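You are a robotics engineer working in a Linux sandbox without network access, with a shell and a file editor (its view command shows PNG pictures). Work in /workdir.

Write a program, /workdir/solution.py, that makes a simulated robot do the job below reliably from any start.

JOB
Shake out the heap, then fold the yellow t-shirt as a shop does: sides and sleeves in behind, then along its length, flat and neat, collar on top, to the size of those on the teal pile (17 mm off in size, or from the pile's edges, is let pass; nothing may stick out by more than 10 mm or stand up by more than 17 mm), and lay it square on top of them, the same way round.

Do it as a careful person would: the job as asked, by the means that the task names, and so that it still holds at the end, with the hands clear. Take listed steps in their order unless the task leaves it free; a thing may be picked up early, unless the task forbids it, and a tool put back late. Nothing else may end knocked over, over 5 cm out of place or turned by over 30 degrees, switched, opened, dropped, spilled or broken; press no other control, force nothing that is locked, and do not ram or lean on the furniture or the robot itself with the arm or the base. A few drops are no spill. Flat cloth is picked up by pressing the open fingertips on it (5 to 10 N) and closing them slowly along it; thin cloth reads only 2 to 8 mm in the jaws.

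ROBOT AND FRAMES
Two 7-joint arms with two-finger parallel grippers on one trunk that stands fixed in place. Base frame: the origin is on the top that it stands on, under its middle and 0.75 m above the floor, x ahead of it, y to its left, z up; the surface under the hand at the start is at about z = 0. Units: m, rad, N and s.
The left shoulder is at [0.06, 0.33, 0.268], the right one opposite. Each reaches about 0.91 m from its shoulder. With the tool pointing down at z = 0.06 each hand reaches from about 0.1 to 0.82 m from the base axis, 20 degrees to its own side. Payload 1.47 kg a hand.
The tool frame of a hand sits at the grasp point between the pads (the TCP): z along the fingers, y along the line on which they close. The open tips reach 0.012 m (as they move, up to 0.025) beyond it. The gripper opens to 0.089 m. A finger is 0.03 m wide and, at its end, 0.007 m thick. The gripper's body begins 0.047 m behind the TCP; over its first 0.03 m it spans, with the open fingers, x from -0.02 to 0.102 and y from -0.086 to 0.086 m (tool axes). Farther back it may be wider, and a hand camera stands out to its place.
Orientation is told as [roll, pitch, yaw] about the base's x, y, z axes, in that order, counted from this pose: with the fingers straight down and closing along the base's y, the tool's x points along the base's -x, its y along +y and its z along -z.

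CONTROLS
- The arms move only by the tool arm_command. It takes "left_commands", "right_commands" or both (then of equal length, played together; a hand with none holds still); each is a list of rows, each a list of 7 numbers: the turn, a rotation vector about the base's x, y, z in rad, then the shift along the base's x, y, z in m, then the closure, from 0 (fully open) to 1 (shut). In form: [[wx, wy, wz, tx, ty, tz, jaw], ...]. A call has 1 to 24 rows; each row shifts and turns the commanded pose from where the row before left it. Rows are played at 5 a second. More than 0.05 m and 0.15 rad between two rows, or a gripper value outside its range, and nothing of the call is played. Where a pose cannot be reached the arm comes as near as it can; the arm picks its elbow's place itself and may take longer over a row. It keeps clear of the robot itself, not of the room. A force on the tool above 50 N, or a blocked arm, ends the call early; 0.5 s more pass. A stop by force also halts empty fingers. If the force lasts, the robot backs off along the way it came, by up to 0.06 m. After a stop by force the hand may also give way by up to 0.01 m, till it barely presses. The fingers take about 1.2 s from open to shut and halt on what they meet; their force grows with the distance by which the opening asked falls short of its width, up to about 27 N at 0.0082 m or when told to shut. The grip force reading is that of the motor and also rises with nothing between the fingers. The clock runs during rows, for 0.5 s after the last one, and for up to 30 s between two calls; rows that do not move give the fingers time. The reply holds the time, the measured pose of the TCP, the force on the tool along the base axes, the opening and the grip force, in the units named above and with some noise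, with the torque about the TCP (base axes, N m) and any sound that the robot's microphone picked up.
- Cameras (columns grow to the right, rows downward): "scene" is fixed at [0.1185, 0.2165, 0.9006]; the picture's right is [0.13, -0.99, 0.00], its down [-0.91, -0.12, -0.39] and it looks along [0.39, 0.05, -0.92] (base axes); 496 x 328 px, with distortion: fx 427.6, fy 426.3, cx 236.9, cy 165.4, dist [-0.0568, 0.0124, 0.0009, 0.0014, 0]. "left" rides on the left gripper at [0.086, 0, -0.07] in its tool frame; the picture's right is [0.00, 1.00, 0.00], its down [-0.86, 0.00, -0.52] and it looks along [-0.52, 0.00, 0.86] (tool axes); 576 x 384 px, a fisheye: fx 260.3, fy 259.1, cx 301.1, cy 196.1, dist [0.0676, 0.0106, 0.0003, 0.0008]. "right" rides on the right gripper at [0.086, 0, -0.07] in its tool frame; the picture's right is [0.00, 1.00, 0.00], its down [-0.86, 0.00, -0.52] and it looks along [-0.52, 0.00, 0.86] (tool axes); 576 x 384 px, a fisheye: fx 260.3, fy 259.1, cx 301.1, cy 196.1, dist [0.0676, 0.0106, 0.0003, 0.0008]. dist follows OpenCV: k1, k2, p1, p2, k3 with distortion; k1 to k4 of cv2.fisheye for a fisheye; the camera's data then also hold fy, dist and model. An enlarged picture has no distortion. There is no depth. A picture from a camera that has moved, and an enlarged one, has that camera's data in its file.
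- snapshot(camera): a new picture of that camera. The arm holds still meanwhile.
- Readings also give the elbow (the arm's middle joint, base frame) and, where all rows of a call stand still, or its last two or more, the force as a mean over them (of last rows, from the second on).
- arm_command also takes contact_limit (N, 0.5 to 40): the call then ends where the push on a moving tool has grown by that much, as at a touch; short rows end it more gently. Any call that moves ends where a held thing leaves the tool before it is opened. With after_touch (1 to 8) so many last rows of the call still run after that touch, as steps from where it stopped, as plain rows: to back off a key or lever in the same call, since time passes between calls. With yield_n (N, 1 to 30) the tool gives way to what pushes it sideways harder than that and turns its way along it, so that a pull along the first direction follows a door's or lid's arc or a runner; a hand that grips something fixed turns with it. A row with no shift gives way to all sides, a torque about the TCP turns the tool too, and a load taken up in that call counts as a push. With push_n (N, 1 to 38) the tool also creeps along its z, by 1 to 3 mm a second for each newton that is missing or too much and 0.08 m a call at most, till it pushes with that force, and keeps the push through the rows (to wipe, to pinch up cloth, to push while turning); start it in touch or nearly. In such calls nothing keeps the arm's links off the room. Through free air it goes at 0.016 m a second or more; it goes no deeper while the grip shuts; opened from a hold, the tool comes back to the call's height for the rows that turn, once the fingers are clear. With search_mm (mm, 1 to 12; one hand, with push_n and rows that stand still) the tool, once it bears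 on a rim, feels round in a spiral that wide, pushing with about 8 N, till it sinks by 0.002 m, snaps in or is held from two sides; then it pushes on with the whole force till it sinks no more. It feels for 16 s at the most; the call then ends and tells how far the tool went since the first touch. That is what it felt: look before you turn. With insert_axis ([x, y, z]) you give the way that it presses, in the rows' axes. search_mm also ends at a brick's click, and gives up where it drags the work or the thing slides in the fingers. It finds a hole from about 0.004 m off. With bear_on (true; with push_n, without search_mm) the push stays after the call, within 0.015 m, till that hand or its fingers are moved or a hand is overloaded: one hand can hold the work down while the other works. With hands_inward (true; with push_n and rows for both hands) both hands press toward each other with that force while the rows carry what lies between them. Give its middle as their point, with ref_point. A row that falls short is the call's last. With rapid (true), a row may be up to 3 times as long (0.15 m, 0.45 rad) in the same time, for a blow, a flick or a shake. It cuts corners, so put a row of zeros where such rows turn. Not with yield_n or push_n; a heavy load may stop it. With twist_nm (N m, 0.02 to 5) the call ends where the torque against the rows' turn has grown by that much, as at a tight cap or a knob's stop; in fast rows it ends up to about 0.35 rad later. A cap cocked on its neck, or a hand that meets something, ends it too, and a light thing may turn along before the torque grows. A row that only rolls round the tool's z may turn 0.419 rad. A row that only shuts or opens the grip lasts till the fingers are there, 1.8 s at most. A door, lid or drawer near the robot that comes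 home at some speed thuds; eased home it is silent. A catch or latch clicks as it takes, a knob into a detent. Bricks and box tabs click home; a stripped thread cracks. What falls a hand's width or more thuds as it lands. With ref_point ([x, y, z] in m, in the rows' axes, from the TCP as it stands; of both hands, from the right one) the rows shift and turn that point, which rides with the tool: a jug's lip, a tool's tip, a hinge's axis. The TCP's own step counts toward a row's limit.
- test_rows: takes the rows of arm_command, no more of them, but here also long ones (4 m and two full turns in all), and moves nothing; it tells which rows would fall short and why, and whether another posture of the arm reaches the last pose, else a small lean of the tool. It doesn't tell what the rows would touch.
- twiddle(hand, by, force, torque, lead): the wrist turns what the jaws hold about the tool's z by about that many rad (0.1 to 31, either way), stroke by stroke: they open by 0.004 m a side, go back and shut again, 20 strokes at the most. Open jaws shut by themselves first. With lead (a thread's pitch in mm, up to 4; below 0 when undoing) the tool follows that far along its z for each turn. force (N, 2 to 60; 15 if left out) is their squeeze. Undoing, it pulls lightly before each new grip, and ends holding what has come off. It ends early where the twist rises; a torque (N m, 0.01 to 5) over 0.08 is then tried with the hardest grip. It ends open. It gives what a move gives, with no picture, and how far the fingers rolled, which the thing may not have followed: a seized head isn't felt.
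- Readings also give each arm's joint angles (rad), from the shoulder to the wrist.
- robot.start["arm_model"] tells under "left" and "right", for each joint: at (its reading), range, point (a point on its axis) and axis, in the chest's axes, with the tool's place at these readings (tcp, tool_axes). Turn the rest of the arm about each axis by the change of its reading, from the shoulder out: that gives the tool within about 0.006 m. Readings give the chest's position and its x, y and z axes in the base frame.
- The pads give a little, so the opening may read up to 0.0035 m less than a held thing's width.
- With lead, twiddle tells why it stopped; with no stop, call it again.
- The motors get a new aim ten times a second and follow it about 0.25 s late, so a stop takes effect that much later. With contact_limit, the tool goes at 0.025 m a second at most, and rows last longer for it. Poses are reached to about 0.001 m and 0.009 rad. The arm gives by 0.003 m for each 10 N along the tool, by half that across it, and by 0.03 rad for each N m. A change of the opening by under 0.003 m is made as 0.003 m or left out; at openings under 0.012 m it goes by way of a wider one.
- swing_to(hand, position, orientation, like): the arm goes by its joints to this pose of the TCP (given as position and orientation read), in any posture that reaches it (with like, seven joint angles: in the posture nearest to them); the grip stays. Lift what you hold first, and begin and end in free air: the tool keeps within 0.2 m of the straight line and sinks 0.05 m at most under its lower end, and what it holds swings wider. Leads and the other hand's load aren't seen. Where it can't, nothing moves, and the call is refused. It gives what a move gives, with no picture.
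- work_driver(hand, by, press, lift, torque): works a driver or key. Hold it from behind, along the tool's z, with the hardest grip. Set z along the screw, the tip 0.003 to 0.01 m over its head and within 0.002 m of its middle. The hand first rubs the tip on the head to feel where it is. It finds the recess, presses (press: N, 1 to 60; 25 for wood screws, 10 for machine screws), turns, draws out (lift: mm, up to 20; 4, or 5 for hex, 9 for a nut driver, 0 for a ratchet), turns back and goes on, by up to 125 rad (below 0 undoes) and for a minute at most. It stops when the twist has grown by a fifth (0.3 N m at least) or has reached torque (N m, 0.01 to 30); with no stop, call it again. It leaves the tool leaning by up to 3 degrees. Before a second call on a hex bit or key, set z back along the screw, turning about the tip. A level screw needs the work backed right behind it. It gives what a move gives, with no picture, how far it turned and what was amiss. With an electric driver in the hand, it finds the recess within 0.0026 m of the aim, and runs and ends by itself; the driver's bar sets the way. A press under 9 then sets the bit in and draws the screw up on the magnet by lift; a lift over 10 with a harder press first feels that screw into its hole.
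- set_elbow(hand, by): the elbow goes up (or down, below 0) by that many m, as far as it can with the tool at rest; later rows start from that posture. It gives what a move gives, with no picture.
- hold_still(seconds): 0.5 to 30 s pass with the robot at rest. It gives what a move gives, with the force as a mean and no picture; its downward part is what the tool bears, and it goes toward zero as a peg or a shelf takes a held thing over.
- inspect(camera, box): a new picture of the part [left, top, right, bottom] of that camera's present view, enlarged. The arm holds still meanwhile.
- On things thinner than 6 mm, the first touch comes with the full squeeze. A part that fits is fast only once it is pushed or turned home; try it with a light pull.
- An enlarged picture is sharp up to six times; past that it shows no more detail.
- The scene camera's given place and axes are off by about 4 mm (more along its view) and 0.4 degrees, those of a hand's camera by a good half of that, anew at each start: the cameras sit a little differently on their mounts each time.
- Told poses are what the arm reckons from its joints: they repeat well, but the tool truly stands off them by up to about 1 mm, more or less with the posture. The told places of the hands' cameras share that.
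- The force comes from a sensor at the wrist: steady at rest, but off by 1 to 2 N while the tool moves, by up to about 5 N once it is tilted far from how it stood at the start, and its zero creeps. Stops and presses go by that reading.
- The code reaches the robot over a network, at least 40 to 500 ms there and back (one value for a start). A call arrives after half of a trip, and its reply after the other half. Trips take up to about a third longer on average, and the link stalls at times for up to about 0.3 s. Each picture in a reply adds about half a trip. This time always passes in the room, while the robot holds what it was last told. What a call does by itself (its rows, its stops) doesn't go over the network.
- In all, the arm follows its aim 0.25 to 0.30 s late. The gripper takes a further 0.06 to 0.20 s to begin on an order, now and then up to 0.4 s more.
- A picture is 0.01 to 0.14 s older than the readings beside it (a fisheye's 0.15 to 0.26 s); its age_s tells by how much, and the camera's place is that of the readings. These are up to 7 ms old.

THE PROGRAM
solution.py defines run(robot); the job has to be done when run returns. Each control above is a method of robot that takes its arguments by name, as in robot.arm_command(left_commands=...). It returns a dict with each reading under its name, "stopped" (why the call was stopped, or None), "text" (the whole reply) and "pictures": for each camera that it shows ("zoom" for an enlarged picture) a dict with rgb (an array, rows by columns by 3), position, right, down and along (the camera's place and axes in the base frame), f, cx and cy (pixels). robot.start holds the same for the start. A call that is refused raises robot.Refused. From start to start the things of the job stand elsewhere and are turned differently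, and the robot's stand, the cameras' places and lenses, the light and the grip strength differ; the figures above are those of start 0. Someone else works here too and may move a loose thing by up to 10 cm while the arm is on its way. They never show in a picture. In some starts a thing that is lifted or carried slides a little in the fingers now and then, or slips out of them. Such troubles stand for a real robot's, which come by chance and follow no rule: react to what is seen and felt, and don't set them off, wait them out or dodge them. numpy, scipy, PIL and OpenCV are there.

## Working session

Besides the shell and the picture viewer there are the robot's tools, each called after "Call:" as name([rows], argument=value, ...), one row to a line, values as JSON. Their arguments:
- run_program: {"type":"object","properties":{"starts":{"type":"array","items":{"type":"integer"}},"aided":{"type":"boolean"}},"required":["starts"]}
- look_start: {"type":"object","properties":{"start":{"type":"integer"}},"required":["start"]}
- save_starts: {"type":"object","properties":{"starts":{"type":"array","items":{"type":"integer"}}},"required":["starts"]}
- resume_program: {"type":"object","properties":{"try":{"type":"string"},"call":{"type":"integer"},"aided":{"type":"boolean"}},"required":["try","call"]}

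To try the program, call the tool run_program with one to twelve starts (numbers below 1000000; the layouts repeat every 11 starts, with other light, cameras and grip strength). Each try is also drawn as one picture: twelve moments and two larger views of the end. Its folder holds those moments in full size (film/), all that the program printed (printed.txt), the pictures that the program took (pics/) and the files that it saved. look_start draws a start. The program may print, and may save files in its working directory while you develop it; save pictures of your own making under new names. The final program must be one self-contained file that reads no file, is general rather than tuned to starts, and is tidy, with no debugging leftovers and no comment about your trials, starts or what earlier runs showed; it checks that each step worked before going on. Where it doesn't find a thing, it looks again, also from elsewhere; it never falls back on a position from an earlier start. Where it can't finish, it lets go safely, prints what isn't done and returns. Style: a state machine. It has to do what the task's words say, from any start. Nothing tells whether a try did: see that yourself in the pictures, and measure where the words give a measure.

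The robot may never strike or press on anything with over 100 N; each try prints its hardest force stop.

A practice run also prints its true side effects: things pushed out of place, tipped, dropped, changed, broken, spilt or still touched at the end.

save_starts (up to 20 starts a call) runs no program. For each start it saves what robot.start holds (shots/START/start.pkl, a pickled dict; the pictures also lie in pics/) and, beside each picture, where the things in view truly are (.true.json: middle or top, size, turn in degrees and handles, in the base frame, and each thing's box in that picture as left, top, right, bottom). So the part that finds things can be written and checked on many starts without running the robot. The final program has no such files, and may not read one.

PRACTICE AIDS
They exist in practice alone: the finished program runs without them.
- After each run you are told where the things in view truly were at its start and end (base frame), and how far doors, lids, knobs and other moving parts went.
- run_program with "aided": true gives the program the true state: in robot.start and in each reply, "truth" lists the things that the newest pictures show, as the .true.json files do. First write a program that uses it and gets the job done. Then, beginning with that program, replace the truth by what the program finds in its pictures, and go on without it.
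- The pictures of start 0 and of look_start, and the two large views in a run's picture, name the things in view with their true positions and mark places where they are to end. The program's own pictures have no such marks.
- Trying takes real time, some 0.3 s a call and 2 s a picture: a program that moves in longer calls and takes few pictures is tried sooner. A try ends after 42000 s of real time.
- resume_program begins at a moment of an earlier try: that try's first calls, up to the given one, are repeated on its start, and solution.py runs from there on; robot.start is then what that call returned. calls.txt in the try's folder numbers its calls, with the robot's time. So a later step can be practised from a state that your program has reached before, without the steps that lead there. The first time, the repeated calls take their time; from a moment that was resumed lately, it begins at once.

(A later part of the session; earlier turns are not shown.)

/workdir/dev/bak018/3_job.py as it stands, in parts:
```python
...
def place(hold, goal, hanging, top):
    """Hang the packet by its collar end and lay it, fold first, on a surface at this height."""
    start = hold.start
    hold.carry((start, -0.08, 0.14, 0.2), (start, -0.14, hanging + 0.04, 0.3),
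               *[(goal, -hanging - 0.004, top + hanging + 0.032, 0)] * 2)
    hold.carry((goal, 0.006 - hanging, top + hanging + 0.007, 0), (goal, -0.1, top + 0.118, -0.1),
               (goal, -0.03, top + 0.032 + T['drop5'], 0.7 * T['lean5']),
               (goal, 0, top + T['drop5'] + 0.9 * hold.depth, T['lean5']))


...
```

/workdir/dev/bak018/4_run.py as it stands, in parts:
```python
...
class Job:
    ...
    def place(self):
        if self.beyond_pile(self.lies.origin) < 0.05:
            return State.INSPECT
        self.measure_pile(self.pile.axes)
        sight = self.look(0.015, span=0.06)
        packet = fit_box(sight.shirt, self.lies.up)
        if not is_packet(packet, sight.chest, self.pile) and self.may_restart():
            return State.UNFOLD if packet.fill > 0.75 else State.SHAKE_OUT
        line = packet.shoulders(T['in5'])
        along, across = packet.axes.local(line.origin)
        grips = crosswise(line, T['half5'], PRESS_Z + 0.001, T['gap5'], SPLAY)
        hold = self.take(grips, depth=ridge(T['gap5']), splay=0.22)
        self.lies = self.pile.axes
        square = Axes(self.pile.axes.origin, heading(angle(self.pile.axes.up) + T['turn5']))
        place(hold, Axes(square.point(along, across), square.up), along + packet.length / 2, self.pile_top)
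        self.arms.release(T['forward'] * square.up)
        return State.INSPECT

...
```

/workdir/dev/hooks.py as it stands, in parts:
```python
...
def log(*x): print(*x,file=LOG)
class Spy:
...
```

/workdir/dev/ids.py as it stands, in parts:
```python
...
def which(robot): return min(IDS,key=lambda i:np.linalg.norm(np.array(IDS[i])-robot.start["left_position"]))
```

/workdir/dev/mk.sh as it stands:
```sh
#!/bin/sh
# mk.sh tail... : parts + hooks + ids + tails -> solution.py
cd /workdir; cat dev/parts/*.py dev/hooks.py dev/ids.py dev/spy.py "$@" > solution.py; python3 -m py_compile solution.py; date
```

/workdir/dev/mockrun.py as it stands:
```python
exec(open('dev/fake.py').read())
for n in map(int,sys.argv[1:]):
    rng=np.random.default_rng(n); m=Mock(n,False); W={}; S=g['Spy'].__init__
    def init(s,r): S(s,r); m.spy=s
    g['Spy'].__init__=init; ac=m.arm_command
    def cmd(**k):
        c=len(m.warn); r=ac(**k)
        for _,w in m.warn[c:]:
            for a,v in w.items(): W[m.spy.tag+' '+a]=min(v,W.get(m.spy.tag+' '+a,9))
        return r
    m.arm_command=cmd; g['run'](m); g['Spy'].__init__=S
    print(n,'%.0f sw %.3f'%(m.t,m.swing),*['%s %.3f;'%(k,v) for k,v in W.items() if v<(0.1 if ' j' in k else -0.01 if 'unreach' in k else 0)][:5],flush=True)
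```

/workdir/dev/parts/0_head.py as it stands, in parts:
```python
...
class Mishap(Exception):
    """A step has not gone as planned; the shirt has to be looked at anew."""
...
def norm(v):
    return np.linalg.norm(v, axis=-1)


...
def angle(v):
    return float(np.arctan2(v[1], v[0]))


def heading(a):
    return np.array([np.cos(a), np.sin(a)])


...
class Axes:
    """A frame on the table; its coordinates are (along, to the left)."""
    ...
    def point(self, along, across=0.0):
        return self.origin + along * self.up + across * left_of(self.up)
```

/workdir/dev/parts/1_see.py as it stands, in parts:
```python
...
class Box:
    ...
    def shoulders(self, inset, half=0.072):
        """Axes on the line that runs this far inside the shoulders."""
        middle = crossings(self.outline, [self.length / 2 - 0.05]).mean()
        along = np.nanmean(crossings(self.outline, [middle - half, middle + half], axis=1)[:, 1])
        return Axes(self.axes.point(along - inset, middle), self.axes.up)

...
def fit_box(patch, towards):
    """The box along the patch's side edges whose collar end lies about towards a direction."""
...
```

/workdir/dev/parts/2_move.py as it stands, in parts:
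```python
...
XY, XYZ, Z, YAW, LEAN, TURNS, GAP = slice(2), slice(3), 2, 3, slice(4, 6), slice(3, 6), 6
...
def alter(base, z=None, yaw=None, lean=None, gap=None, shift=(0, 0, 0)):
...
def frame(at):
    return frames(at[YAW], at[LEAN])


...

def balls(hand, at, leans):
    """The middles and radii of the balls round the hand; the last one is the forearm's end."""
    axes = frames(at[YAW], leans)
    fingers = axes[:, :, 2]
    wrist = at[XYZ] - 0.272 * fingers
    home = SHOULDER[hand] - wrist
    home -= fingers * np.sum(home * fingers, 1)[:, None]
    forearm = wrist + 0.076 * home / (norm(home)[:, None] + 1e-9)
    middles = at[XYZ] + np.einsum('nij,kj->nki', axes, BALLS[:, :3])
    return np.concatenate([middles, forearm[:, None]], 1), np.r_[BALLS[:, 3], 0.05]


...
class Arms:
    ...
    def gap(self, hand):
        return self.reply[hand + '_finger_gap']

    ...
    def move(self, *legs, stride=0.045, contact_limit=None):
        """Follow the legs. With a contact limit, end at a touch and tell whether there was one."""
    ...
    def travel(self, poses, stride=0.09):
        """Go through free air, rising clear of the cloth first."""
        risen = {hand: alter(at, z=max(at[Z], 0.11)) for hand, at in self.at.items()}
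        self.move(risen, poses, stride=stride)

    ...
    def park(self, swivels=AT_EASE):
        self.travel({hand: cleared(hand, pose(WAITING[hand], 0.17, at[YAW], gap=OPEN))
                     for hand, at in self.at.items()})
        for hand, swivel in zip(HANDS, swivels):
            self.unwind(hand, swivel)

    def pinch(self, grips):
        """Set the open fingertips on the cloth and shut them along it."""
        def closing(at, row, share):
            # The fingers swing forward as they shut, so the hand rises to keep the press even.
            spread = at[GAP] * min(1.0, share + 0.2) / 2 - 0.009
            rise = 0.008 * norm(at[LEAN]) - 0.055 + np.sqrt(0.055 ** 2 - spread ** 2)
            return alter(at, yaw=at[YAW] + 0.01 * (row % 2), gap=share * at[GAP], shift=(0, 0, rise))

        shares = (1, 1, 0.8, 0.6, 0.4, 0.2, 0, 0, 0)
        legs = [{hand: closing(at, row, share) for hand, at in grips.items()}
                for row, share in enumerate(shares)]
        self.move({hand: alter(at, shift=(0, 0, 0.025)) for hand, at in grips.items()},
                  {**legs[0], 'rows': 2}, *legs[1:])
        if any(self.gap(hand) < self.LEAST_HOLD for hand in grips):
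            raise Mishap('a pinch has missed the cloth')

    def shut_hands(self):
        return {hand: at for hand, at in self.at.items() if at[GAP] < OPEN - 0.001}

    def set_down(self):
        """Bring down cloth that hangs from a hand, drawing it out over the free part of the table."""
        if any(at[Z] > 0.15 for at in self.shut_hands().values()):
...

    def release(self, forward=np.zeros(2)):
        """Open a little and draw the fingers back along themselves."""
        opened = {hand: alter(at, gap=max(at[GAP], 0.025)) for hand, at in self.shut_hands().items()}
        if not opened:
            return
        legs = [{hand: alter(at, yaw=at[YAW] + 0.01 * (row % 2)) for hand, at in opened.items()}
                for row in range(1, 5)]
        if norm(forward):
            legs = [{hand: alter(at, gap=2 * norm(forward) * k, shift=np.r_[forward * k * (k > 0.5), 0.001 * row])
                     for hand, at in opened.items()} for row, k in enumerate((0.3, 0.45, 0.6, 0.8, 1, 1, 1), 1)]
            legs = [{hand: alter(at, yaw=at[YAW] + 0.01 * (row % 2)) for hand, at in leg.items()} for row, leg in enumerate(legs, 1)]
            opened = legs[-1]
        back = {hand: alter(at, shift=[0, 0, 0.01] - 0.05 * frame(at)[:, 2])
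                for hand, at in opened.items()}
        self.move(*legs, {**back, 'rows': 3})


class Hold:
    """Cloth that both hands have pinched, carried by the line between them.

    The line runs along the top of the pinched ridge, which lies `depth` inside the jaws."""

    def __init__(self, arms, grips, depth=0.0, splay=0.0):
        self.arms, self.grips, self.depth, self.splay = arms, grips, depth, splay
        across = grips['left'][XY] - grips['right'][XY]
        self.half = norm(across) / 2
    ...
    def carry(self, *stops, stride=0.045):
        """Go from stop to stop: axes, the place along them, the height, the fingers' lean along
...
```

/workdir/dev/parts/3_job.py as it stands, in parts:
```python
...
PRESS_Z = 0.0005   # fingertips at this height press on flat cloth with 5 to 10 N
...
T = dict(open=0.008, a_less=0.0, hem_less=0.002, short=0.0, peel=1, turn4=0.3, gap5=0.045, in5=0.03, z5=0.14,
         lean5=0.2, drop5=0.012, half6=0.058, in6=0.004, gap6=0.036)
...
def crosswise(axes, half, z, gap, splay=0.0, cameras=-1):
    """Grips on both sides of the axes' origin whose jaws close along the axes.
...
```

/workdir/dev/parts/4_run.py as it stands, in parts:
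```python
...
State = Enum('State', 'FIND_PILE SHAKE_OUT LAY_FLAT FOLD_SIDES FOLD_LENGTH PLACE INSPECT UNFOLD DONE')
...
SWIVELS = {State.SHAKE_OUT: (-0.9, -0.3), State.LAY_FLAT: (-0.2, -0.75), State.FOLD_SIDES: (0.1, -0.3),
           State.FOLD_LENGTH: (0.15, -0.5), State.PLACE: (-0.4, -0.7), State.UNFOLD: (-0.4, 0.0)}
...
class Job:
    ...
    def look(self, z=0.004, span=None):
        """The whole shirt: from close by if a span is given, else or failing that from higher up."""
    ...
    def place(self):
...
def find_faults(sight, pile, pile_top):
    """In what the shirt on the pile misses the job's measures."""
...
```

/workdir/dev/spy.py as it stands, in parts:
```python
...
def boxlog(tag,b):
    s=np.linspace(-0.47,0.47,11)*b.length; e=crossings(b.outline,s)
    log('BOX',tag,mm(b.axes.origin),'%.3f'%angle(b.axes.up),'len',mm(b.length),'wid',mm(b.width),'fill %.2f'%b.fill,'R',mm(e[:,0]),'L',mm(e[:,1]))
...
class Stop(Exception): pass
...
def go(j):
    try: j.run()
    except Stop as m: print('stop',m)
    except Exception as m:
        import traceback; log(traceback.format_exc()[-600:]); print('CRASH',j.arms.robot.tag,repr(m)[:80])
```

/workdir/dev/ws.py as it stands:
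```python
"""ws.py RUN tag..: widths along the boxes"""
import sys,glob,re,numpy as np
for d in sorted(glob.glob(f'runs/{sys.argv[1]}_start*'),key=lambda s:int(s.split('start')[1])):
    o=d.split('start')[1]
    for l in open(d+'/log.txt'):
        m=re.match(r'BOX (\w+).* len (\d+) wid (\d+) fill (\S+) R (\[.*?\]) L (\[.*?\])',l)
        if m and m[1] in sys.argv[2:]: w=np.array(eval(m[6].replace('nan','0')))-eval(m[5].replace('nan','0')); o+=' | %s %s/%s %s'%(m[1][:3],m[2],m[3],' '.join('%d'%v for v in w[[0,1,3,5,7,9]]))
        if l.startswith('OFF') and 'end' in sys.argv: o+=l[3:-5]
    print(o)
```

```bash
cd /workdir; mkdir -p dev/bak019; cp dev/parts/*.py dev/bak019/; cp dev/bak018/3_job.py dev/bak018/4_run.py dev/parts/; python3 - <<'E'
import re
def sub(f,a,b):
    s=open(f).read(); assert s.count(a)==1,(f,a,s.count(a)); open(f,'w').write(s.replace(a,b))
M='dev/parts/2_move.py'; J='dev/parts/3_job.py'; R='dev/parts/4_run.py'
s=open(M).read()
a=s.index('    def pinch(self'); b=s.index('    def shut_hands')
s=s[:a]+'''    def pinch(self, grips):
        """Set the open fingertips on the cloth and shut them along it."""
        legs = [{hand: pressing(at, share * at[GAP], min(1.0, share + 0.2) * at[GAP], row)
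                 for hand, at in grips.items()}
                for row, share in enumerate((1, 1, 0.8, 0.6, 0.4, 0.2, 0, 0, 0))]
        self.move({hand: alter(at, shift=(0, 0, 0.025)) for hand, at in grips.items()},
                  {**legs[0], 'rows': 2}, *legs[1:])
        if any(self.gap(hand) < self.LEAST_HOLD for hand in grips):
            raise Mishap('a pinch has missed the cloth')

    def smooth(self, grips, forward):
        """Press the shut fingertips on the cloth, and stroke it forward with one finger of each hand."""
        legs, shares = [], (0, 0, 0.2, 0.35, 0.5, 0.65, 0.8, 1, 1, 1)
        for row, (share, reached) in enumerate(zip(shares, (0, *shares))):
            legs.append({hand: alter(pressing(at, share * at[GAP], reached * at[GAP], row),
                                     shift=np.r_[forward * reached * at[GAP] / 2, 0])
                         for hand, at in grips.items()})
        self.move({**legs[0], 'rows': 2}, *legs[1:],
                  {hand: alter(at, shift=(0, 0, 0.06)) for hand, at in legs[-1].items()})

'''+s[b:]
a=s.index('    def release(self'); b=s.index('class Hold')
s=s[:a]+'''    def release(self):
        """Open a little and draw the fingers back along themselves."""
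        opened = {hand: alter(at, gap=max(at[GAP], 0.025)) for hand, at in self.shut_hands().items()}
        if not opened:
            return
        legs = [{hand: alter(at, yaw=at[YAW] + 0.01 * (row % 2)) for hand, at in opened.items()}
                for row in range(1, 5)]
        back = {hand: alter(at, shift=[0, 0, 0.01] - 0.05 * frame(at)[:, 2])
                for hand, at in opened.items()}
        self.move(*legs, {**back, 'rows': 3})


'''+s[b:]
open(M,'w').write(s)
sub(M,'def balls(hand','''def pressing(at, gap, reached, row):
    """A row that orders this gap while the jaws have reached another. The fingers swing forward as
    they shut, so the hand rises to keep the press even; a slight twist keeps the row from waiting."""
    rise = 0.008 * norm(at[LEAN]) - 0.055 + np.sqrt(0.055 ** 2 - (reached / 2 - 0.009) ** 2)
    return alter(at, yaw=at[YAW] + 0.01 * (row % 2), gap=gap, shift=(0, 0, rise))


def balls(hand''')
s=open(J).read()
s=re.sub(r'T = dict\(.*?\)\n','''T = dict(open=0.016, a_less=0.0, hem_less=0.002, short=-0.002, low4=0.02, gap5=0.06, in5=0.026, half5=0.066,
         lean5=-0.2, drop5=0.016, back5=0.008, inner=False, half6=0.058, in6=0.004, gap6=0.036)
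''',s,1,re.S)
open(J,'w').write(s)
sub(J,'''    hold.carry((goal, 0.006 - hanging, top + hanging + 0.007, 0), (goal, -0.1, top + 0.118, -0.1),
               (goal, -0.03, top + 0.032 + T['drop5'], 0.7 * T['lean5']),
               (goal, 0, top + T['drop5'] + 0.9 * hold.depth, T['lean5']))''','''    if T['inner']:
        end = 0.002 - T['gap5'] / 2
        hold.carry((goal, 0.006 - hanging, top + hanging + 0.007, 0), (goal, -0.1, top + 0.118, 0),
                   (goal, end - 0.015 - T['lean5'] * hold.depth, top + 0.03 + hold.depth, T['lean5']),
                   (goal, end - T['lean5'] * hold.depth, top + 0.012 + hold.depth, T['lean5']),
                   (goal, end, top + 0.009 + hold.depth, 0))
        return
    hold.carry((goal, 0.006 - hanging, top + hanging + 0.007, 0), (goal, -0.1, top + 0.118, -0.1),
               (goal, -0.03 - T['back5'], top + 0.032 + T['drop5'], 0.7 * T['lean5']),
               (goal, -T['back5'], top + T['drop5'] + 0.9 * hold.depth, T['lean5']))''')
sub(R,'''        square = Axes(self.pile.axes.origin, heading(angle(self.pile.axes.up) + T['turn5']))
        place(hold, Axes(square.point(along, across), square.up), along + packet.length / 2, self.pile_top)
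        self.arms.release(T['forward'] * square.up)
''','''        square = self.pile.axes
        place(hold, Axes(square.point(along, across), square.up), along + packet.length / 2, self.pile_top)
        if T['inner']:
            self.arms.smooth({hand: alter(at, z=self.pile_top + PRESS_Z + 0.002, gap=T['gap5'])
                              for hand, at in self.arms.at.items()}, square.up)
        else:
            self.arms.release()
''')
sub(R,"PRESS_Z + 0.001, T['gap5']","PRESS_Z + 0.001 + 0.001 * T['inner'], T['gap5']")
E
cat > dev/m5.py <<'E'


class J(Dev):
    n=0
    def may_restart(s): return False
    def before(s,tag):
        if s.arms.time>380: raise Stop('time')
    def after(s,tag,nxt):
        if tag!='end' or nxt is not State.DONE: return nxt
        print(s.faults); A=s.arms; spy=A.robot; s.n+=1
        box=fit_box(s.sight.shirt,s.pile.axes.up)
        if np.abs(box.size-s.pile.size).max()>0.04: return nxt
        if not T['inner']:
            line=box.shoulders(T['in7'])
            g=crosswise(line,0.066,s.pile_top+PRESS_Z+T['z7'],0.04,0.22); s.sight=None; A.park(SWIVELS[State.PLACE])
            spy.tag='unroll'; A.travel({h:alter(at,gap=0,shift=(0,0,0.08)) for h,at in g.items()},0.08)
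            A.move({h:alter(at,gap=0,shift=(0,0,0.025)) for h,at in g.items()}); A.smooth(g,line.up)
        else:
            s.sight=None; A.park(SWIVELS[State.PLACE]); spy.tag='pat'
            for al in(0.06,0.01,-0.04):
                g=crosswise(Axes(box.axes.point(al),box.axes.up),0.066,s.pile_top+0.004,0.05,0.22)
                up={h:alter(at,shift=(0,0,0.055)) for h,at in g.items()}
                A.travel(up,0.08) if al==0.06 else A.move(up)
                A.move({h:alter(at,shift=(0,0,0.02)) for h,at in g.items()},{**g,'rows':2}); A.move(up)
        spy.tag='end2'; g=s.look(0.012,span=0.06); boxlog('end2',fit_box(g.shirt,s.pile.axes.up)); print(find_faults(g,s.pile,s.pile_top))
        return nxt
def run(robot):
    i=(which(robot)-100)%12
    T.update(in7=[0.014,0.022][i//2%2],z7=[0.002,0.006][i//4%2])
    if i in(1,3,6,8,10): T.update(inner=True,short=0.002,**{1:dict(gap5=0.056,in5=0.048,lean5=0),3:dict(gap5=0.056,in5=0.048,lean5=0.35),6:dict(gap5=0.05,in5=0.05,lean5=0),8:dict(gap5=0.06,in5=0.056,lean5=0.35),10:dict(gap5=0.06,in5=0.044,lean5=0.2)}[i])
    elif i in(2,5,7,11): T.update(gap5=0.068,in5=0.03)
    T.update(low4=[0.02,0.026][i//3%2])
    log('variant',i,T); go(J(Spy(robot)))
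E
dev/mk.sh dev/m5.py; python3 dev/mockrun.py 100 101 102 103 104 105 2>&1 | grep -v '^variant\|lies folded\|^\[\]' | cut -c1-250 > /tmp/a.txt & python3 dev/mockrun.py 106 107 108 109 110 111 2>&1 | grep -v '^variant\|lies folded\|^\[\]' | cut -c1-250 > /tmp/b.txt; wait; cat /tmp/a.txt /tmp/b.txt
```

```text
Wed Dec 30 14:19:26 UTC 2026
100 221 sw 0.064
101 225 sw 0.064 place arms cam/axis -0.006;
102 225 sw 0.066 place arms cam/axis -0.001; end arms cam/axis -0.001;
103 220 sw 0.073 shake arms fore/wrist -0.002; shake arms fore/axis -0.002; place arms cam/axis -0.003;
104 228 sw 0.065 place arms wrist/fore -0.006; place arms axis/fore -0.006;
105 231 sw 0.065
106 221 sw 0.067 place arms cam/axis -0.001;
107 223 sw 0.064
108 222 sw 0.067
109 230 sw 0.070
110 229 sw 0.065 pat arms cam/axis -0.004; end2 arms cam/axis -0.004;
111 229 sw 0.065 place arms cam/axis -0.005;<stdin>:52: DeprecationWarning: 'count' is passed as positional argument
```

Call:
run_program(starts=[100,101,102,103,104,105,106,107,108,109,110,111], aided=true)

```text
start 100: the program ran to its end; ended at 273 s after 178 calls; force stops 0; side effects: none; picture: runs/020_start100/film.png
truly, at the start (base frame, m): yellow t-shirt middle [0.497, 0.276, 0.032], its own corners (two of the hem, then the upper outer ends) [[0.491, 0.355, 0.001], [0.501, 0.283, 0.001], [0.4, 0.224, 0.001], [0.573, 0.333, 0.001]], the middle of its top edge [0.477, 0.192, 0.005], 21% lying open; letter e tile middle [0.575, 0.241, 0.626], turned -90.0 degrees; letter m tile middle [0.575, 0.29, 0.626], turned -90.0 degrees; folded teal t-shirt middle [0.2, 0.133, 0.031], turned -78.0 degrees; letter tray middle [0.625, 0.29, 0.614], turned -90.0 degrees; folded teal t-shirt middle [0.206, 0.139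, 0.01], turned -78.0 degrees
truly, at the end (base frame, m): yellow t-shirt middle [0.191, 0.134, 0.054], its own corners (two of the hem, then the upper outer ends) [[0.26, 0.179, 0.052], [0.299, 0.1, 0.05], [0.223, 0.159, 0.049], [0.216, 0.117, 0.057]], the middle of its top edge [0.299, 0.15, 0.043], 28% lying open; folded teal t-shirt middle [0.2, 0.133, 0.031], turned -78.0 degrees; folded teal t-shirt middle [0.206, 0.139, 0.01], turned -78.0 degrees; green tea towel middle [0.338, -0.809, 0.021], its own corners [[0.424, -0.912, 0.007], [0.305, -0.827, 0.001], [0.236, -0.726, 0.035], [0.451, -0.847, 0.018]], 19% lying open; letter e tile middle [0.575, 0.241, 0.626], turned -90.0 degrees
[]
[]
The shirt lies folded on the pile.

start 101: the program ran to its end; ended at 296 s after 183 calls; force stops 0; side effects: none; picture: runs/020_start101/film.png
truly, at the start (base frame, m): yellow t-shirt middle [0.495, 0.302, 0.032], its own corners (two of the hem, then the upper outer ends) [[0.503, 0.38, 0.001], [0.499, 0.308, 0.001], [0.389, 0.269, 0.001], [0.58, 0.343, 0.001]], the middle of its top edge [0.459, 0.223, 0.005], 21% lying open; folded teal t-shirt middle [0.206, 0.067, 0.031], turned -76.0 degrees; folded teal t-shirt middle [0.212, 0.07, 0.01], turned -76.0 degrees; letter tray middle [0.625, 0.29, 0.614], turned -90.0 degrees
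truly, at the end (base frame, m): yellow t-shirt middle [0.187, 0.062, 0.054], its own corners (two of the hem, then the upper outer ends) [[0.241, 0.112, 0.043], [0.264, 0.039, 0.043], [0.22, 0.099, 0.056], [0.213, 0.032, 0.065]], the middle of its top edge [0.283, 0.095, 0.043], 26% lying open; folded teal t-shirt middle [0.207, 0.067, 0.031], turned -76.0 degrees; folded teal t-shirt middle [0.212, 0.07, 0.01], turned -76.0 degrees; green tea towel middle [0.338, -0.809, 0.021], its own corners [[0.424, -0.912, 0.007], [0.305, -0.827, 0.001], [0.236, -0.726, 0.035], [0.451, -0.847, 0.018]], 19% lying open
['its size is off by 20 mm', "it is off the pile's edges by 23 mm"]
["it is off the pile's edges by 20 mm"]
Not done: its size is off by 20 mm; it is off the pile's edges by 23 mm

start 102: the program ran to its end; ended at 309 s after 184 calls; force stops 0; side effects: none; picture: runs/020_start102/film.png
truly, at the start (base frame, m): yellow t-shirt middle [0.467, 0.27, 0.032], its own corners (two of the hem, then the upper outer ends) [[0.433, 0.342, 0.001], [0.468, 0.277, 0.001], [0.393, 0.187, 0.001], [0.518, 0.349, 0.001]], the middle of its top edge [0.477, 0.183, 0.005], 20% lying open; folded teal t-shirt middle [0.21, 0.049, 0.031], turned -60.0 degrees; folded teal t-shirt middle [0.214, 0.046, 0.01], turned -60.0 degrees
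truly, at the end (base frame, m): yellow t-shirt middle [0.204, 0.053, 0.054], its own corners (two of the hem, then the upper outer ends) [[0.28, 0.114, 0.049], [0.31, 0.059, 0.052], [0.223, 0.105, 0.053], [0.246, 0.056, 0.064]], the middle of its top edge [0.304, 0.096, 0.043], 27% lying open; folded teal t-shirt middle [0.211, 0.049, 0.031], turned -60.0 degrees; folded teal t-shirt middle [0.214, 0.046, 0.01], turned -60.0 degrees; green tea towel middle [0.338, -0.809, 0.021], its own corners [[0.424, -0.912, 0.007], [0.305, -0.827, 0.001], [0.236, -0.726, 0.035], [0.451, -0.847, 0.018]], 19% lying open
[]
[]
The shirt lies folded on the pile.

start 103: the program ran to its end; ended at 405 s after 246 calls; force stops 1, the hardest at 66 N; side effects: none; picture: runs/020_start103/film.png
truly, at the start (base frame, m): yellow t-shirt middle [0.501, 0.291, 0.032], its own corners (two of the hem, then the upper outer ends) [[0.516, 0.369, 0.001], [0.506, 0.296, 0.001], [0.394, 0.267, 0.001], [0.589, 0.325, 0.001]], the middle of its top edge [0.459, 0.215, 0.005], 21% lying open; letter e tile middle [0.575, 0.388, 0.626], turned -90.0 degrees; folded teal t-shirt middle [0.235, 0.075, 0.031], turned -57.0 degrees; folded teal t-shirt middle [0.238, 0.073, 0.01], turned -57.0 degrees; letter a tile middle [0.575, 0.339, 0.626], turned -90.0 degrees; letter m tile middle [0.575, 0.29, 0.626], turned -90.0 degrees; letter tray middle [0.625, 0.29, 0.614], turned -90.0 degrees
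truly, at the end (base frame, m): yellow t-shirt middle [0.434, -0.251, 0.006], its own corners (two of the hem, then the upper outer ends) [[0.205, -0.163, 0.002], [0.264, -0.42, 0.002], [0.546, -0.371, 0.001], [0.48, -0.066, 0.01]], the middle of its top edge [0.632, -0.22, 0.002], 86% lying open; folded teal t-shirt middle [0.235, 0.075, 0.031], turned -57.0 degrees; folded teal t-shirt middle [0.238, 0.073, 0.01], turned -57.0 degrees
FOLD_SIDES: the cloth has slipped out of a hand
SHAKE_OUT: stopped in row 8 (left hand): the force on the tool passed its limit at 66 N (the readings are from after the stop) (hand on the other arm); the commanded pose is now the measured one
SHAKE_OUT: an arm cannot reach its way
stop time

start 104: the program ran to its end; ended at 339 s after 175 calls; force stops 0; side effects: none; picture: runs/020_start104/film.png
truly, at the start (base frame, m): yellow t-shirt middle [0.502, 0.26, 0.032], its own corners (two of the hem, then the upper outer ends) [[0.527, 0.335, 0.001], [0.507, 0.265, 0.001], [0.392, 0.251, 0.001], [0.593, 0.282, 0.001]], the middle of its top edge [0.449, 0.191, 0.005], 20% lying open; folded teal t-shirt middle [0.228, 0.081, 0.031], turned -90.0 degrees; folded teal t-shirt middle [0.233, 0.08, 0.01], turned -90.0 degrees
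truly, at the end (base frame, m): yellow t-shirt middle [0.223, 0.088, 0.056], its own corners (two of the hem, then the upper outer ends) [[0.316, 0.111, 0.046], [0.314, 0.064, 0.043], [0.22, 0.137, 0.05], [0.265, 0.041, 0.065]], the middle of its top edge [0.33, 0.055, 0.043], 23% lying open; folded teal t-shirt middle [0.228, 0.081, 0.031], turned -90.0 degrees; folded teal t-shirt middle [0.233, 0.08, 0.01], turned -90.0 degrees
['its size is off by 18 mm']
[]
Not done: its size is off by 18 mm

start 105: the program ran to its end; ended at 264 s after 176 calls; force stops 0; side effects: none; picture: runs/020_start105/film.png
truly, at the start (base frame, m): yellow t-shirt middle [0.441, 0.341, 0.032], its own corners (two of the hem, then the upper outer ends) [[0.449, 0.42, 0.001], [0.445, 0.347, 0.001], [0.335, 0.308, 0.001], [0.525, 0.383, 0.001]], the middle of its top edge [0.405, 0.262, 0.005], 21% lying open; cookie stamp block middle [0.575, 0.07, 0.632], turned -90.0 degrees; folded teal t-shirt middle [0.199, 0.102, 0.031], turned -101.0 degrees; folded teal t-shirt middle [0.203, 0.093, 0.01], turned -101.0 degrees
truly, at the end (base frame, m): yellow t-shirt middle [0.202, 0.112, 0.055], its own corners (two of the hem, then the upper outer ends) [[0.245, 0.114, 0.043], [0.225, 0.06, 0.043], [0.243, 0.119, 0.062], [0.243, 0.05, 0.06]], the middle of its top edge [0.32, 0.09, 0.027], 29% lying open; folded teal t-shirt middle [0.199, 0.102, 0.031], turned -101.0 degrees; folded teal t-shirt middle [0.203, 0.093, 0.01], turned -101.0 degrees
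["it is off the pile's edges by 24 mm"]
["it is off the pile's edges by 22 mm"]
Not done: it is off the pile's edges by 24 mm

start 106: the program ran to its end; ended at 274 s after 178 calls; force stops 0; side effects: none; picture: runs/020_start106/film.png
truly, at the start (base frame, m): yellow t-shirt middle [0.52, 0.322, 0.032], its own corners (two of the hem, then the upper outer ends) [[0.505, 0.4, 0.001], [0.522, 0.329, 0.001], [0.428, 0.261, 0.001], [0.589, 0.387, 0.001]], the middle of its top edge [0.508, 0.236, 0.005], 20% lying open; folded teal t-shirt middle [0.214, 0.094, 0.031], turned -76.0 degrees; letter v tile middle [0.575, 0.192, 0.626], turned -90.0 degrees; folded teal t-shirt middle [0.219, 0.098, 0.01], turned -76.0 degrees; letter tray middle [0.625, 0.29, 0.614], turned -90.0 degrees
truly, at the end (base frame, m): yellow t-shirt middle [0.187, 0.083, 0.055], its own corners (two of the hem, then the upper outer ends) [[0.249, 0.128, 0.045], [0.263, 0.059, 0.046], [0.192, 0.116, 0.05], [0.246, 0.071, 0.07]], the middle of its top edge [0.27, 0.112, 0.043], 25% lying open; folded teal t-shirt middle [0.214, 0.094, 0.031], turned -76.0 degrees; folded teal t-shirt middle [0.22, 0.098, 0.01], turned -76.0 degrees; letter v tile middle [0.575, 0.192, 0.626], turned -90.0 degrees; green tea towel middle [0.338, -0.809, 0.021], its own corners [[0.424, -0.912, 0.007], [0.305, -0.827, 0.001], [0.236, -0.726, 0.035], [0.451, -0.847, 0.018]], 19% lying open
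['its size is off by 25 mm', "it is off the pile's edges by 33 mm"]
['its size is off by 22 mm', "it is off the pile's edges by 29 mm"]
Not done: its size is off by 25 mm; it is off the pile's edges by 33 mm

start 107: the program ran to its end; ended at 325 s after 180 calls; force stops 0; side effects: none; picture: runs/020_start107/film.png
truly, at the start (base frame, m): yellow t-shirt middle [0.46, 0.289, 0.032], its own corners (two of the hem, then the upper outer ends) [[0.453, 0.368, 0.001], [0.464, 0.296, 0.001], [0.363, 0.237, 0.001], [0.536, 0.346, 0.001]], the middle of its top edge [0.44, 0.205, 0.005], 21% lying open; folded teal t-shirt middle [0.2, 0.062, 0.031], turned -76.0 degrees; folded teal t-shirt middle [0.206, 0.066, 0.01], turned -76.0 degrees
truly, at the end (base frame, m): yellow t-shirt middle [0.206, 0.065, 0.054], its own corners (two of the hem, then the upper outer ends) [[0.282, 0.095, 0.05], [0.284, 0.058, 0.047], [0.224, 0.113, 0.053], [0.253, 0.026, 0.064]], the middle of its top edge [0.314, 0.09, 0.032], 27% lying open; folded teal t-shirt middle [0.2, 0.062, 0.031], turned -76.0 degrees; folded teal t-shirt middle [0.206, 0.066, 0.01], turned -76.0 degrees; green tea towel middle [0.338, -0.809, 0.021], its own corners [[0.424, -0.912, 0.007], [0.305, -0.827, 0.001], [0.236, -0.726, 0.035], [0.451, -0.847, 0.018]], 19% lying open
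['its size is off by 18 mm', "it is off the pile's edges by 18 mm"]
['its size is off by 17 mm', "it is off the pile's edges by 18 mm"]
Not done: its size is off by 18 mm; it is off the pile's edges by 18 mm

start 108: the program ran to its end; ended at 325 s after 187 calls; force stops 0; side effects: none; picture: runs/020_start108/film.png
truly, at the start (base frame, m): yellow t-shirt middle [0.498, 0.285, 0.032], its own corners (two of the hem, then the upper outer ends) [[0.499, 0.364, 0.001], [0.502, 0.291, 0.001], [0.396, 0.242, 0.001], [0.578, 0.334, 0.001]], the middle of its top edge [0.47, 0.202, 0.005], 20% lying open; folded teal t-shirt middle [0.229, 0.044, 0.031], turned -79.0 degrees; folded teal t-shirt middle [0.235, 0.049, 0.01], turned -79.0 degrees
truly, at the end (base frame, m): yellow t-shirt middle [0.215, 0.045, 0.055], its own corners (two of the hem, then the upper outer ends) [[0.285, 0.082, 0.043], [0.277, 0.002, 0.043], [0.239, 0.067, 0.063], [0.262, 0.055, 0.069]], the middle of its top edge [0.31, 0.047, 0.043], 27% lying open; folded teal t-shirt middle [0.229, 0.044, 0.031], turned -79.0 degrees; folded teal t-shirt middle [0.235, 0.049, 0.01], turned -79.0 degrees; green tea towel middle [0.339, -0.809, 0.021], its own corners [[0.424, -0.912, 0.007], [0.305, -0.827, 0.001], [0.237, -0.726, 0.035], [0.452, -0.847, 0.018]], 19% lying open
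['its size is off by 26 mm', "it is off the pile's edges by 22 mm", 'a part sticks out by 13 mm']
['its size is off by 27 mm', "it is off the pile's edges by 22 mm", 'a part sticks out by 11 mm']
Not done: its size is off by 26 mm; it is off the pile's edges by 22 mm; a part sticks out by 13 mm

start 109: the program ran to its end; ended at 348 s after 175 calls; force stops 0; side effects: none; picture: runs/020_start109/film.png
truly, at the start (base frame, m): yellow t-shirt middle [0.51, 0.271, 0.032], its own corners (two of the hem, then the upper outer ends) [[0.51, 0.35, 0.001], [0.514, 0.277, 0.001], [0.409, 0.226, 0.001], [0.59, 0.322, 0.001]], the middle of its top edge [0.483, 0.188, 0.005], 21% lying open; folded teal t-shirt middle [0.258, 0.041, 0.031], turned -121.0 degrees; letter v tile middle [0.575, 0.192, 0.626], turned -90.0 degrees; letter e tile middle [0.575, 0.388, 0.626], turned -90.0 degrees; cookie stamp block middle [0.625, 0.02, 0.632], turned -90.0 degrees; folded teal t-shirt middle [0.258, 0.042, 0.01], turned -121.0 degrees; letter e tile middle [0.575, 0.241, 0.626], turned -90.0 degrees; letter a tile middle [0.575, 0.339, 0.626], turned -90.0 degrees; letter k tile middle [0.625, 0.388, 0.626], turned 90.0 degrees; letter m tile middle [0.575, 0.29, 0.626], turned -90.0 degrees; letter o tile middle [0.625, 0.339, 0.626], turned -90.0 degrees; letter tray middle [0.625, 0.29, 0.614], turned -90.0 degrees
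truly, at the end (base frame, m): yellow t-shirt middle [0.254, 0.051, 0.055], its own corners (two of the hem, then the upper outer ends) [[0.322, 0.043, 0.053], [0.269, -0.035, 0.046], [0.288, 0.09, 0.056], [0.285, -0.01, 0.062]], the middle of its top edge [0.334, -0.026, 0.043], 28% lying open; folded teal t-shirt middle [0.258, 0.041, 0.031], turned -121.0 degrees; folded teal t-shirt middle [0.258, 0.042, 0.01], turned -121.0 degrees; letter v tile middle [0.575, 0.192, 0.626], turned -90.0 degrees; letter e tile middle [0.575, 0.241, 0.626], turned -90.0 degrees
[]
[]
The shirt lies folded on the pile.

start 110: the program ran to its end; ended at 360 s after 244 calls; force stops 0; side effects: none; picture: runs/020_start110/film.png
truly, at the start (base frame, m): yellow t-shirt middle [0.442, 0.291, 0.032], its own corners (two of the hem, then the upper outer ends) [[0.461, 0.368, 0.001], [0.447, 0.297, 0.001], [0.333, 0.273, 0.001], [0.532, 0.321, 0.001]], the middle of its top edge [0.396, 0.218, 0.005], 21% lying open; folded teal t-shirt middle [0.214, 0.06, 0.031], turned -91.0 degrees; folded teal t-shirt middle [0.218, 0.058, 0.01], turned -91.0 degrees
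truly, at the end (base frame, m): yellow t-shirt middle [0.454, -0.139, 0.008], its own corners (two of the hem, then the upper outer ends) [[0.34, -0.303, 0.002], [0.372, -0.341, 0.002], [0.457, -0.044, 0.001], [0.541, -0.078, 0.014]], the middle of its top edge [0.556, 0.027, 0.002], 48% lying open; folded teal t-shirt middle [0.214, 0.06, 0.031], turned -91.0 degrees; folded teal t-shirt middle [0.218, 0.058, 0.01], turned -91.0 degrees; green tea towel middle [0.338, -0.809, 0.021], its own corners [[0.424, -0.912, 0.007], [0.305, -0.827, 0.001], [0.236, -0.726, 0.035], [0.451, -0.847, 0.018]], 19% lying open
FOLD_LENGTH: an arm cannot reach its way
FOLD_LENGTH: an arm cannot reach its way
FOLD_LENGTH: an arm cannot reach its way
FOLD_LENGTH: an arm cannot reach its way
FOLD_LENGTH: an arm cannot reach its way
FOLD_LENGTH: an arm cannot reach its way
FOLD_LENGTH: an arm cannot reach its way
FOLD_LENGTH: an arm cannot reach its way
FOLD_LENGTH: an arm cannot reach its way
FOLD_LENGTH: an arm cannot reach its way
FOLD_LENGTH: an arm cannot reach its way
FOLD_LENGTH: an arm cannot reach its way
FOLD_LENGTH: an arm cannot reach its way
Not done: the shirt is not folded and on the pile; it got as far as FOLD_LENGTH

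start 111: the program ran to its end; ended at 331 s after 176 calls; force stops 0; side effects: none; picture: runs/020_start111/film.png
truly, at the start (base frame, m): yellow t-shirt middle [0.497, 0.276, 0.032], its own corners (two of the hem, then the upper outer ends) [[0.49, 0.355, 0.001], [0.501, 0.283, 0.001], [0.4, 0.224, 0.001], [0.573, 0.334, 0.001]], the middle of its top edge [0.477, 0.192, 0.005], 21% lying open; folded teal t-shirt middle [0.2, 0.134, 0.031], turned -78.0 degrees; folded teal t-shirt middle [0.206, 0.139, 0.01], turned -78.0 degrees
truly, at the end (base frame, m): yellow t-shirt middle [0.191, 0.077, 0.047], its own corners (two of the hem, then the upper outer ends) [[0.229, -0.001, 0.002], [0.229, -0.035, 0.002], [0.199, 0.015, 0.034], [0.202, 0.144, 0.05]], the middle of its top edge [0.285, 0.17, 0.043], 33% lying open; folded teal t-shirt middle [0.2, 0.134, 0.031], turned -78.0 degrees; folded teal t-shirt middle [0.206, 0.139, 0.01], turned -78.0 degrees; green tea towel middle [0.339, -0.809, 0.021], its own corners [[0.424, -0.912, 0.007], [0.305, -0.827, 0.001], [0.237, -0.726, 0.035], [0.452, -0.847, 0.018]], 19% lying open
['its size is off by 98 mm', "it is off the pile's edges by 79 mm", 'a part sticks out by 23 mm', 'a part stands up by 26 mm', 'its front does not lie on top the right way round']
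Not done: its size is off by 98 mm; it is off the pile's edges by 79 mm; a part sticks out by 23 mm; a part stands up by 26 mm; its front does not lie on top the right way round
```

```bash
cd /workdir; python3 dev/sv.py 020 place; cp view/a.png view/b.png; python3 dev/sv.py 020 end; python3 dev/ws.py 020 strip packet end end2 | cut -c1-200; grep -H "MEASURES" runs/020_start1*/log.txt | sed 's/runs.020_start//;s/.log.txt:MEASURES//' | tr '\n' ' '
```

```text
100 | str 444/191 167 178 175 178 177 175 | pac 227/208 177 180 188 194 205 190 | end 214/203 182 190 188 196 199 194 [-3, 2] -2.2 | end 221/203 184 189 189 196 202 178
101 | str 439/189 143 182 169 168 169 168 | pac 230/197 166 173 179 188 192 184 | end 207/192 175 180 177 181 190 180 [-15, 0] 2.1 | end 211/196 175 178 180 187 193 183
102 | str 444/183 159 158 170 177 176 172 | pac 227/204 173 181 182 190 203 192 | end 217/203 185 189 180 189 197 192 [5, 6] -2.5 | end 217/197 186 189 180 189 196 178
103
104 | str 443/175 148 156 160 164 164 164 | pac 217/185 162 169 170 177 183 176 | end 206/174 162 174 165 166 166 171 [5, 4] -1.2 | end 212/174 158 174 166 170 174 164
105 | str 432/176 153 160 167 171 172 168 | pac 224/198 169 175 177 187 197 178 | end 230/198 136 192 193 195 195 185 [7, 12] -4.8 | end 230/198 134 191 193 196 195 182
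106 | str 444/188 158 177 167 170 169 164 | pac 225/201 171 171 179 188 198 183 | end 203/191 178 183 182 184 190 176 [-22, -4] 8.4 | end 206/194 175 179 180 184 192 180
107 | str 431/178 145 157 162 167 169 167 | pac 219/190 168 172 175 181 189 183 | end 209/184 171 181 178 180 184 178 [8, -1] 0.7 | end 210/186 173 181 179 182 185 174
108 | str 437/189 174 172 173 178 176 175 | pac 229/213 80 183 187 200 208 204 | end 201/214 164 192 190 199 207 196 [-10, 4] 1.2 | end 206/215 162 189 193 204 209 194
109 | str 438/195 181 186 174 172 172 168 | pac 218/202 171 175 183 188 198 196 | end 221/198 186 191 189 194 192 185 [2, 6] -1.4 | end 220/196 182 189 188 192 195 181
110
111 | str 446/202 124 134 161 173 183 185 | pac 229/214 156 179 189 195 207 202 | end 204/290 190 224 253 288 258 152 [1, -41] -22.6
100 [14, 11, 0, 5, 8] 100 [15, 7, 0, 6, 6] 101 [20, 23, -3, 7, 8] 101 [16, 20, 0, 6, 7] 102 [14, 12, 0, 7, 9] 102 [10, 12, 0, 6, 9] 104 [18, 14, 0, 5, 7] 104 [12, 13, 0, 4, 6] 105 [11, 24, 0, 2, 11] 105 [12, 22, 0, 3, 11] 106 [25, 33, -3, 4, 10] 106 [22, 29, -3, 5, 12] 107 [18, 18, 0, 2, 6] 107 [17, 18, 0, 3, 6] 108 [26, 22, 0, 13, 14] 108 [27, 22, 0, 11, 13] 109 [9, 12, 0, 4, 7] 109 [8, 11, 0, 4, 7] 111 [98, 79, -3, 23, 26] 
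```

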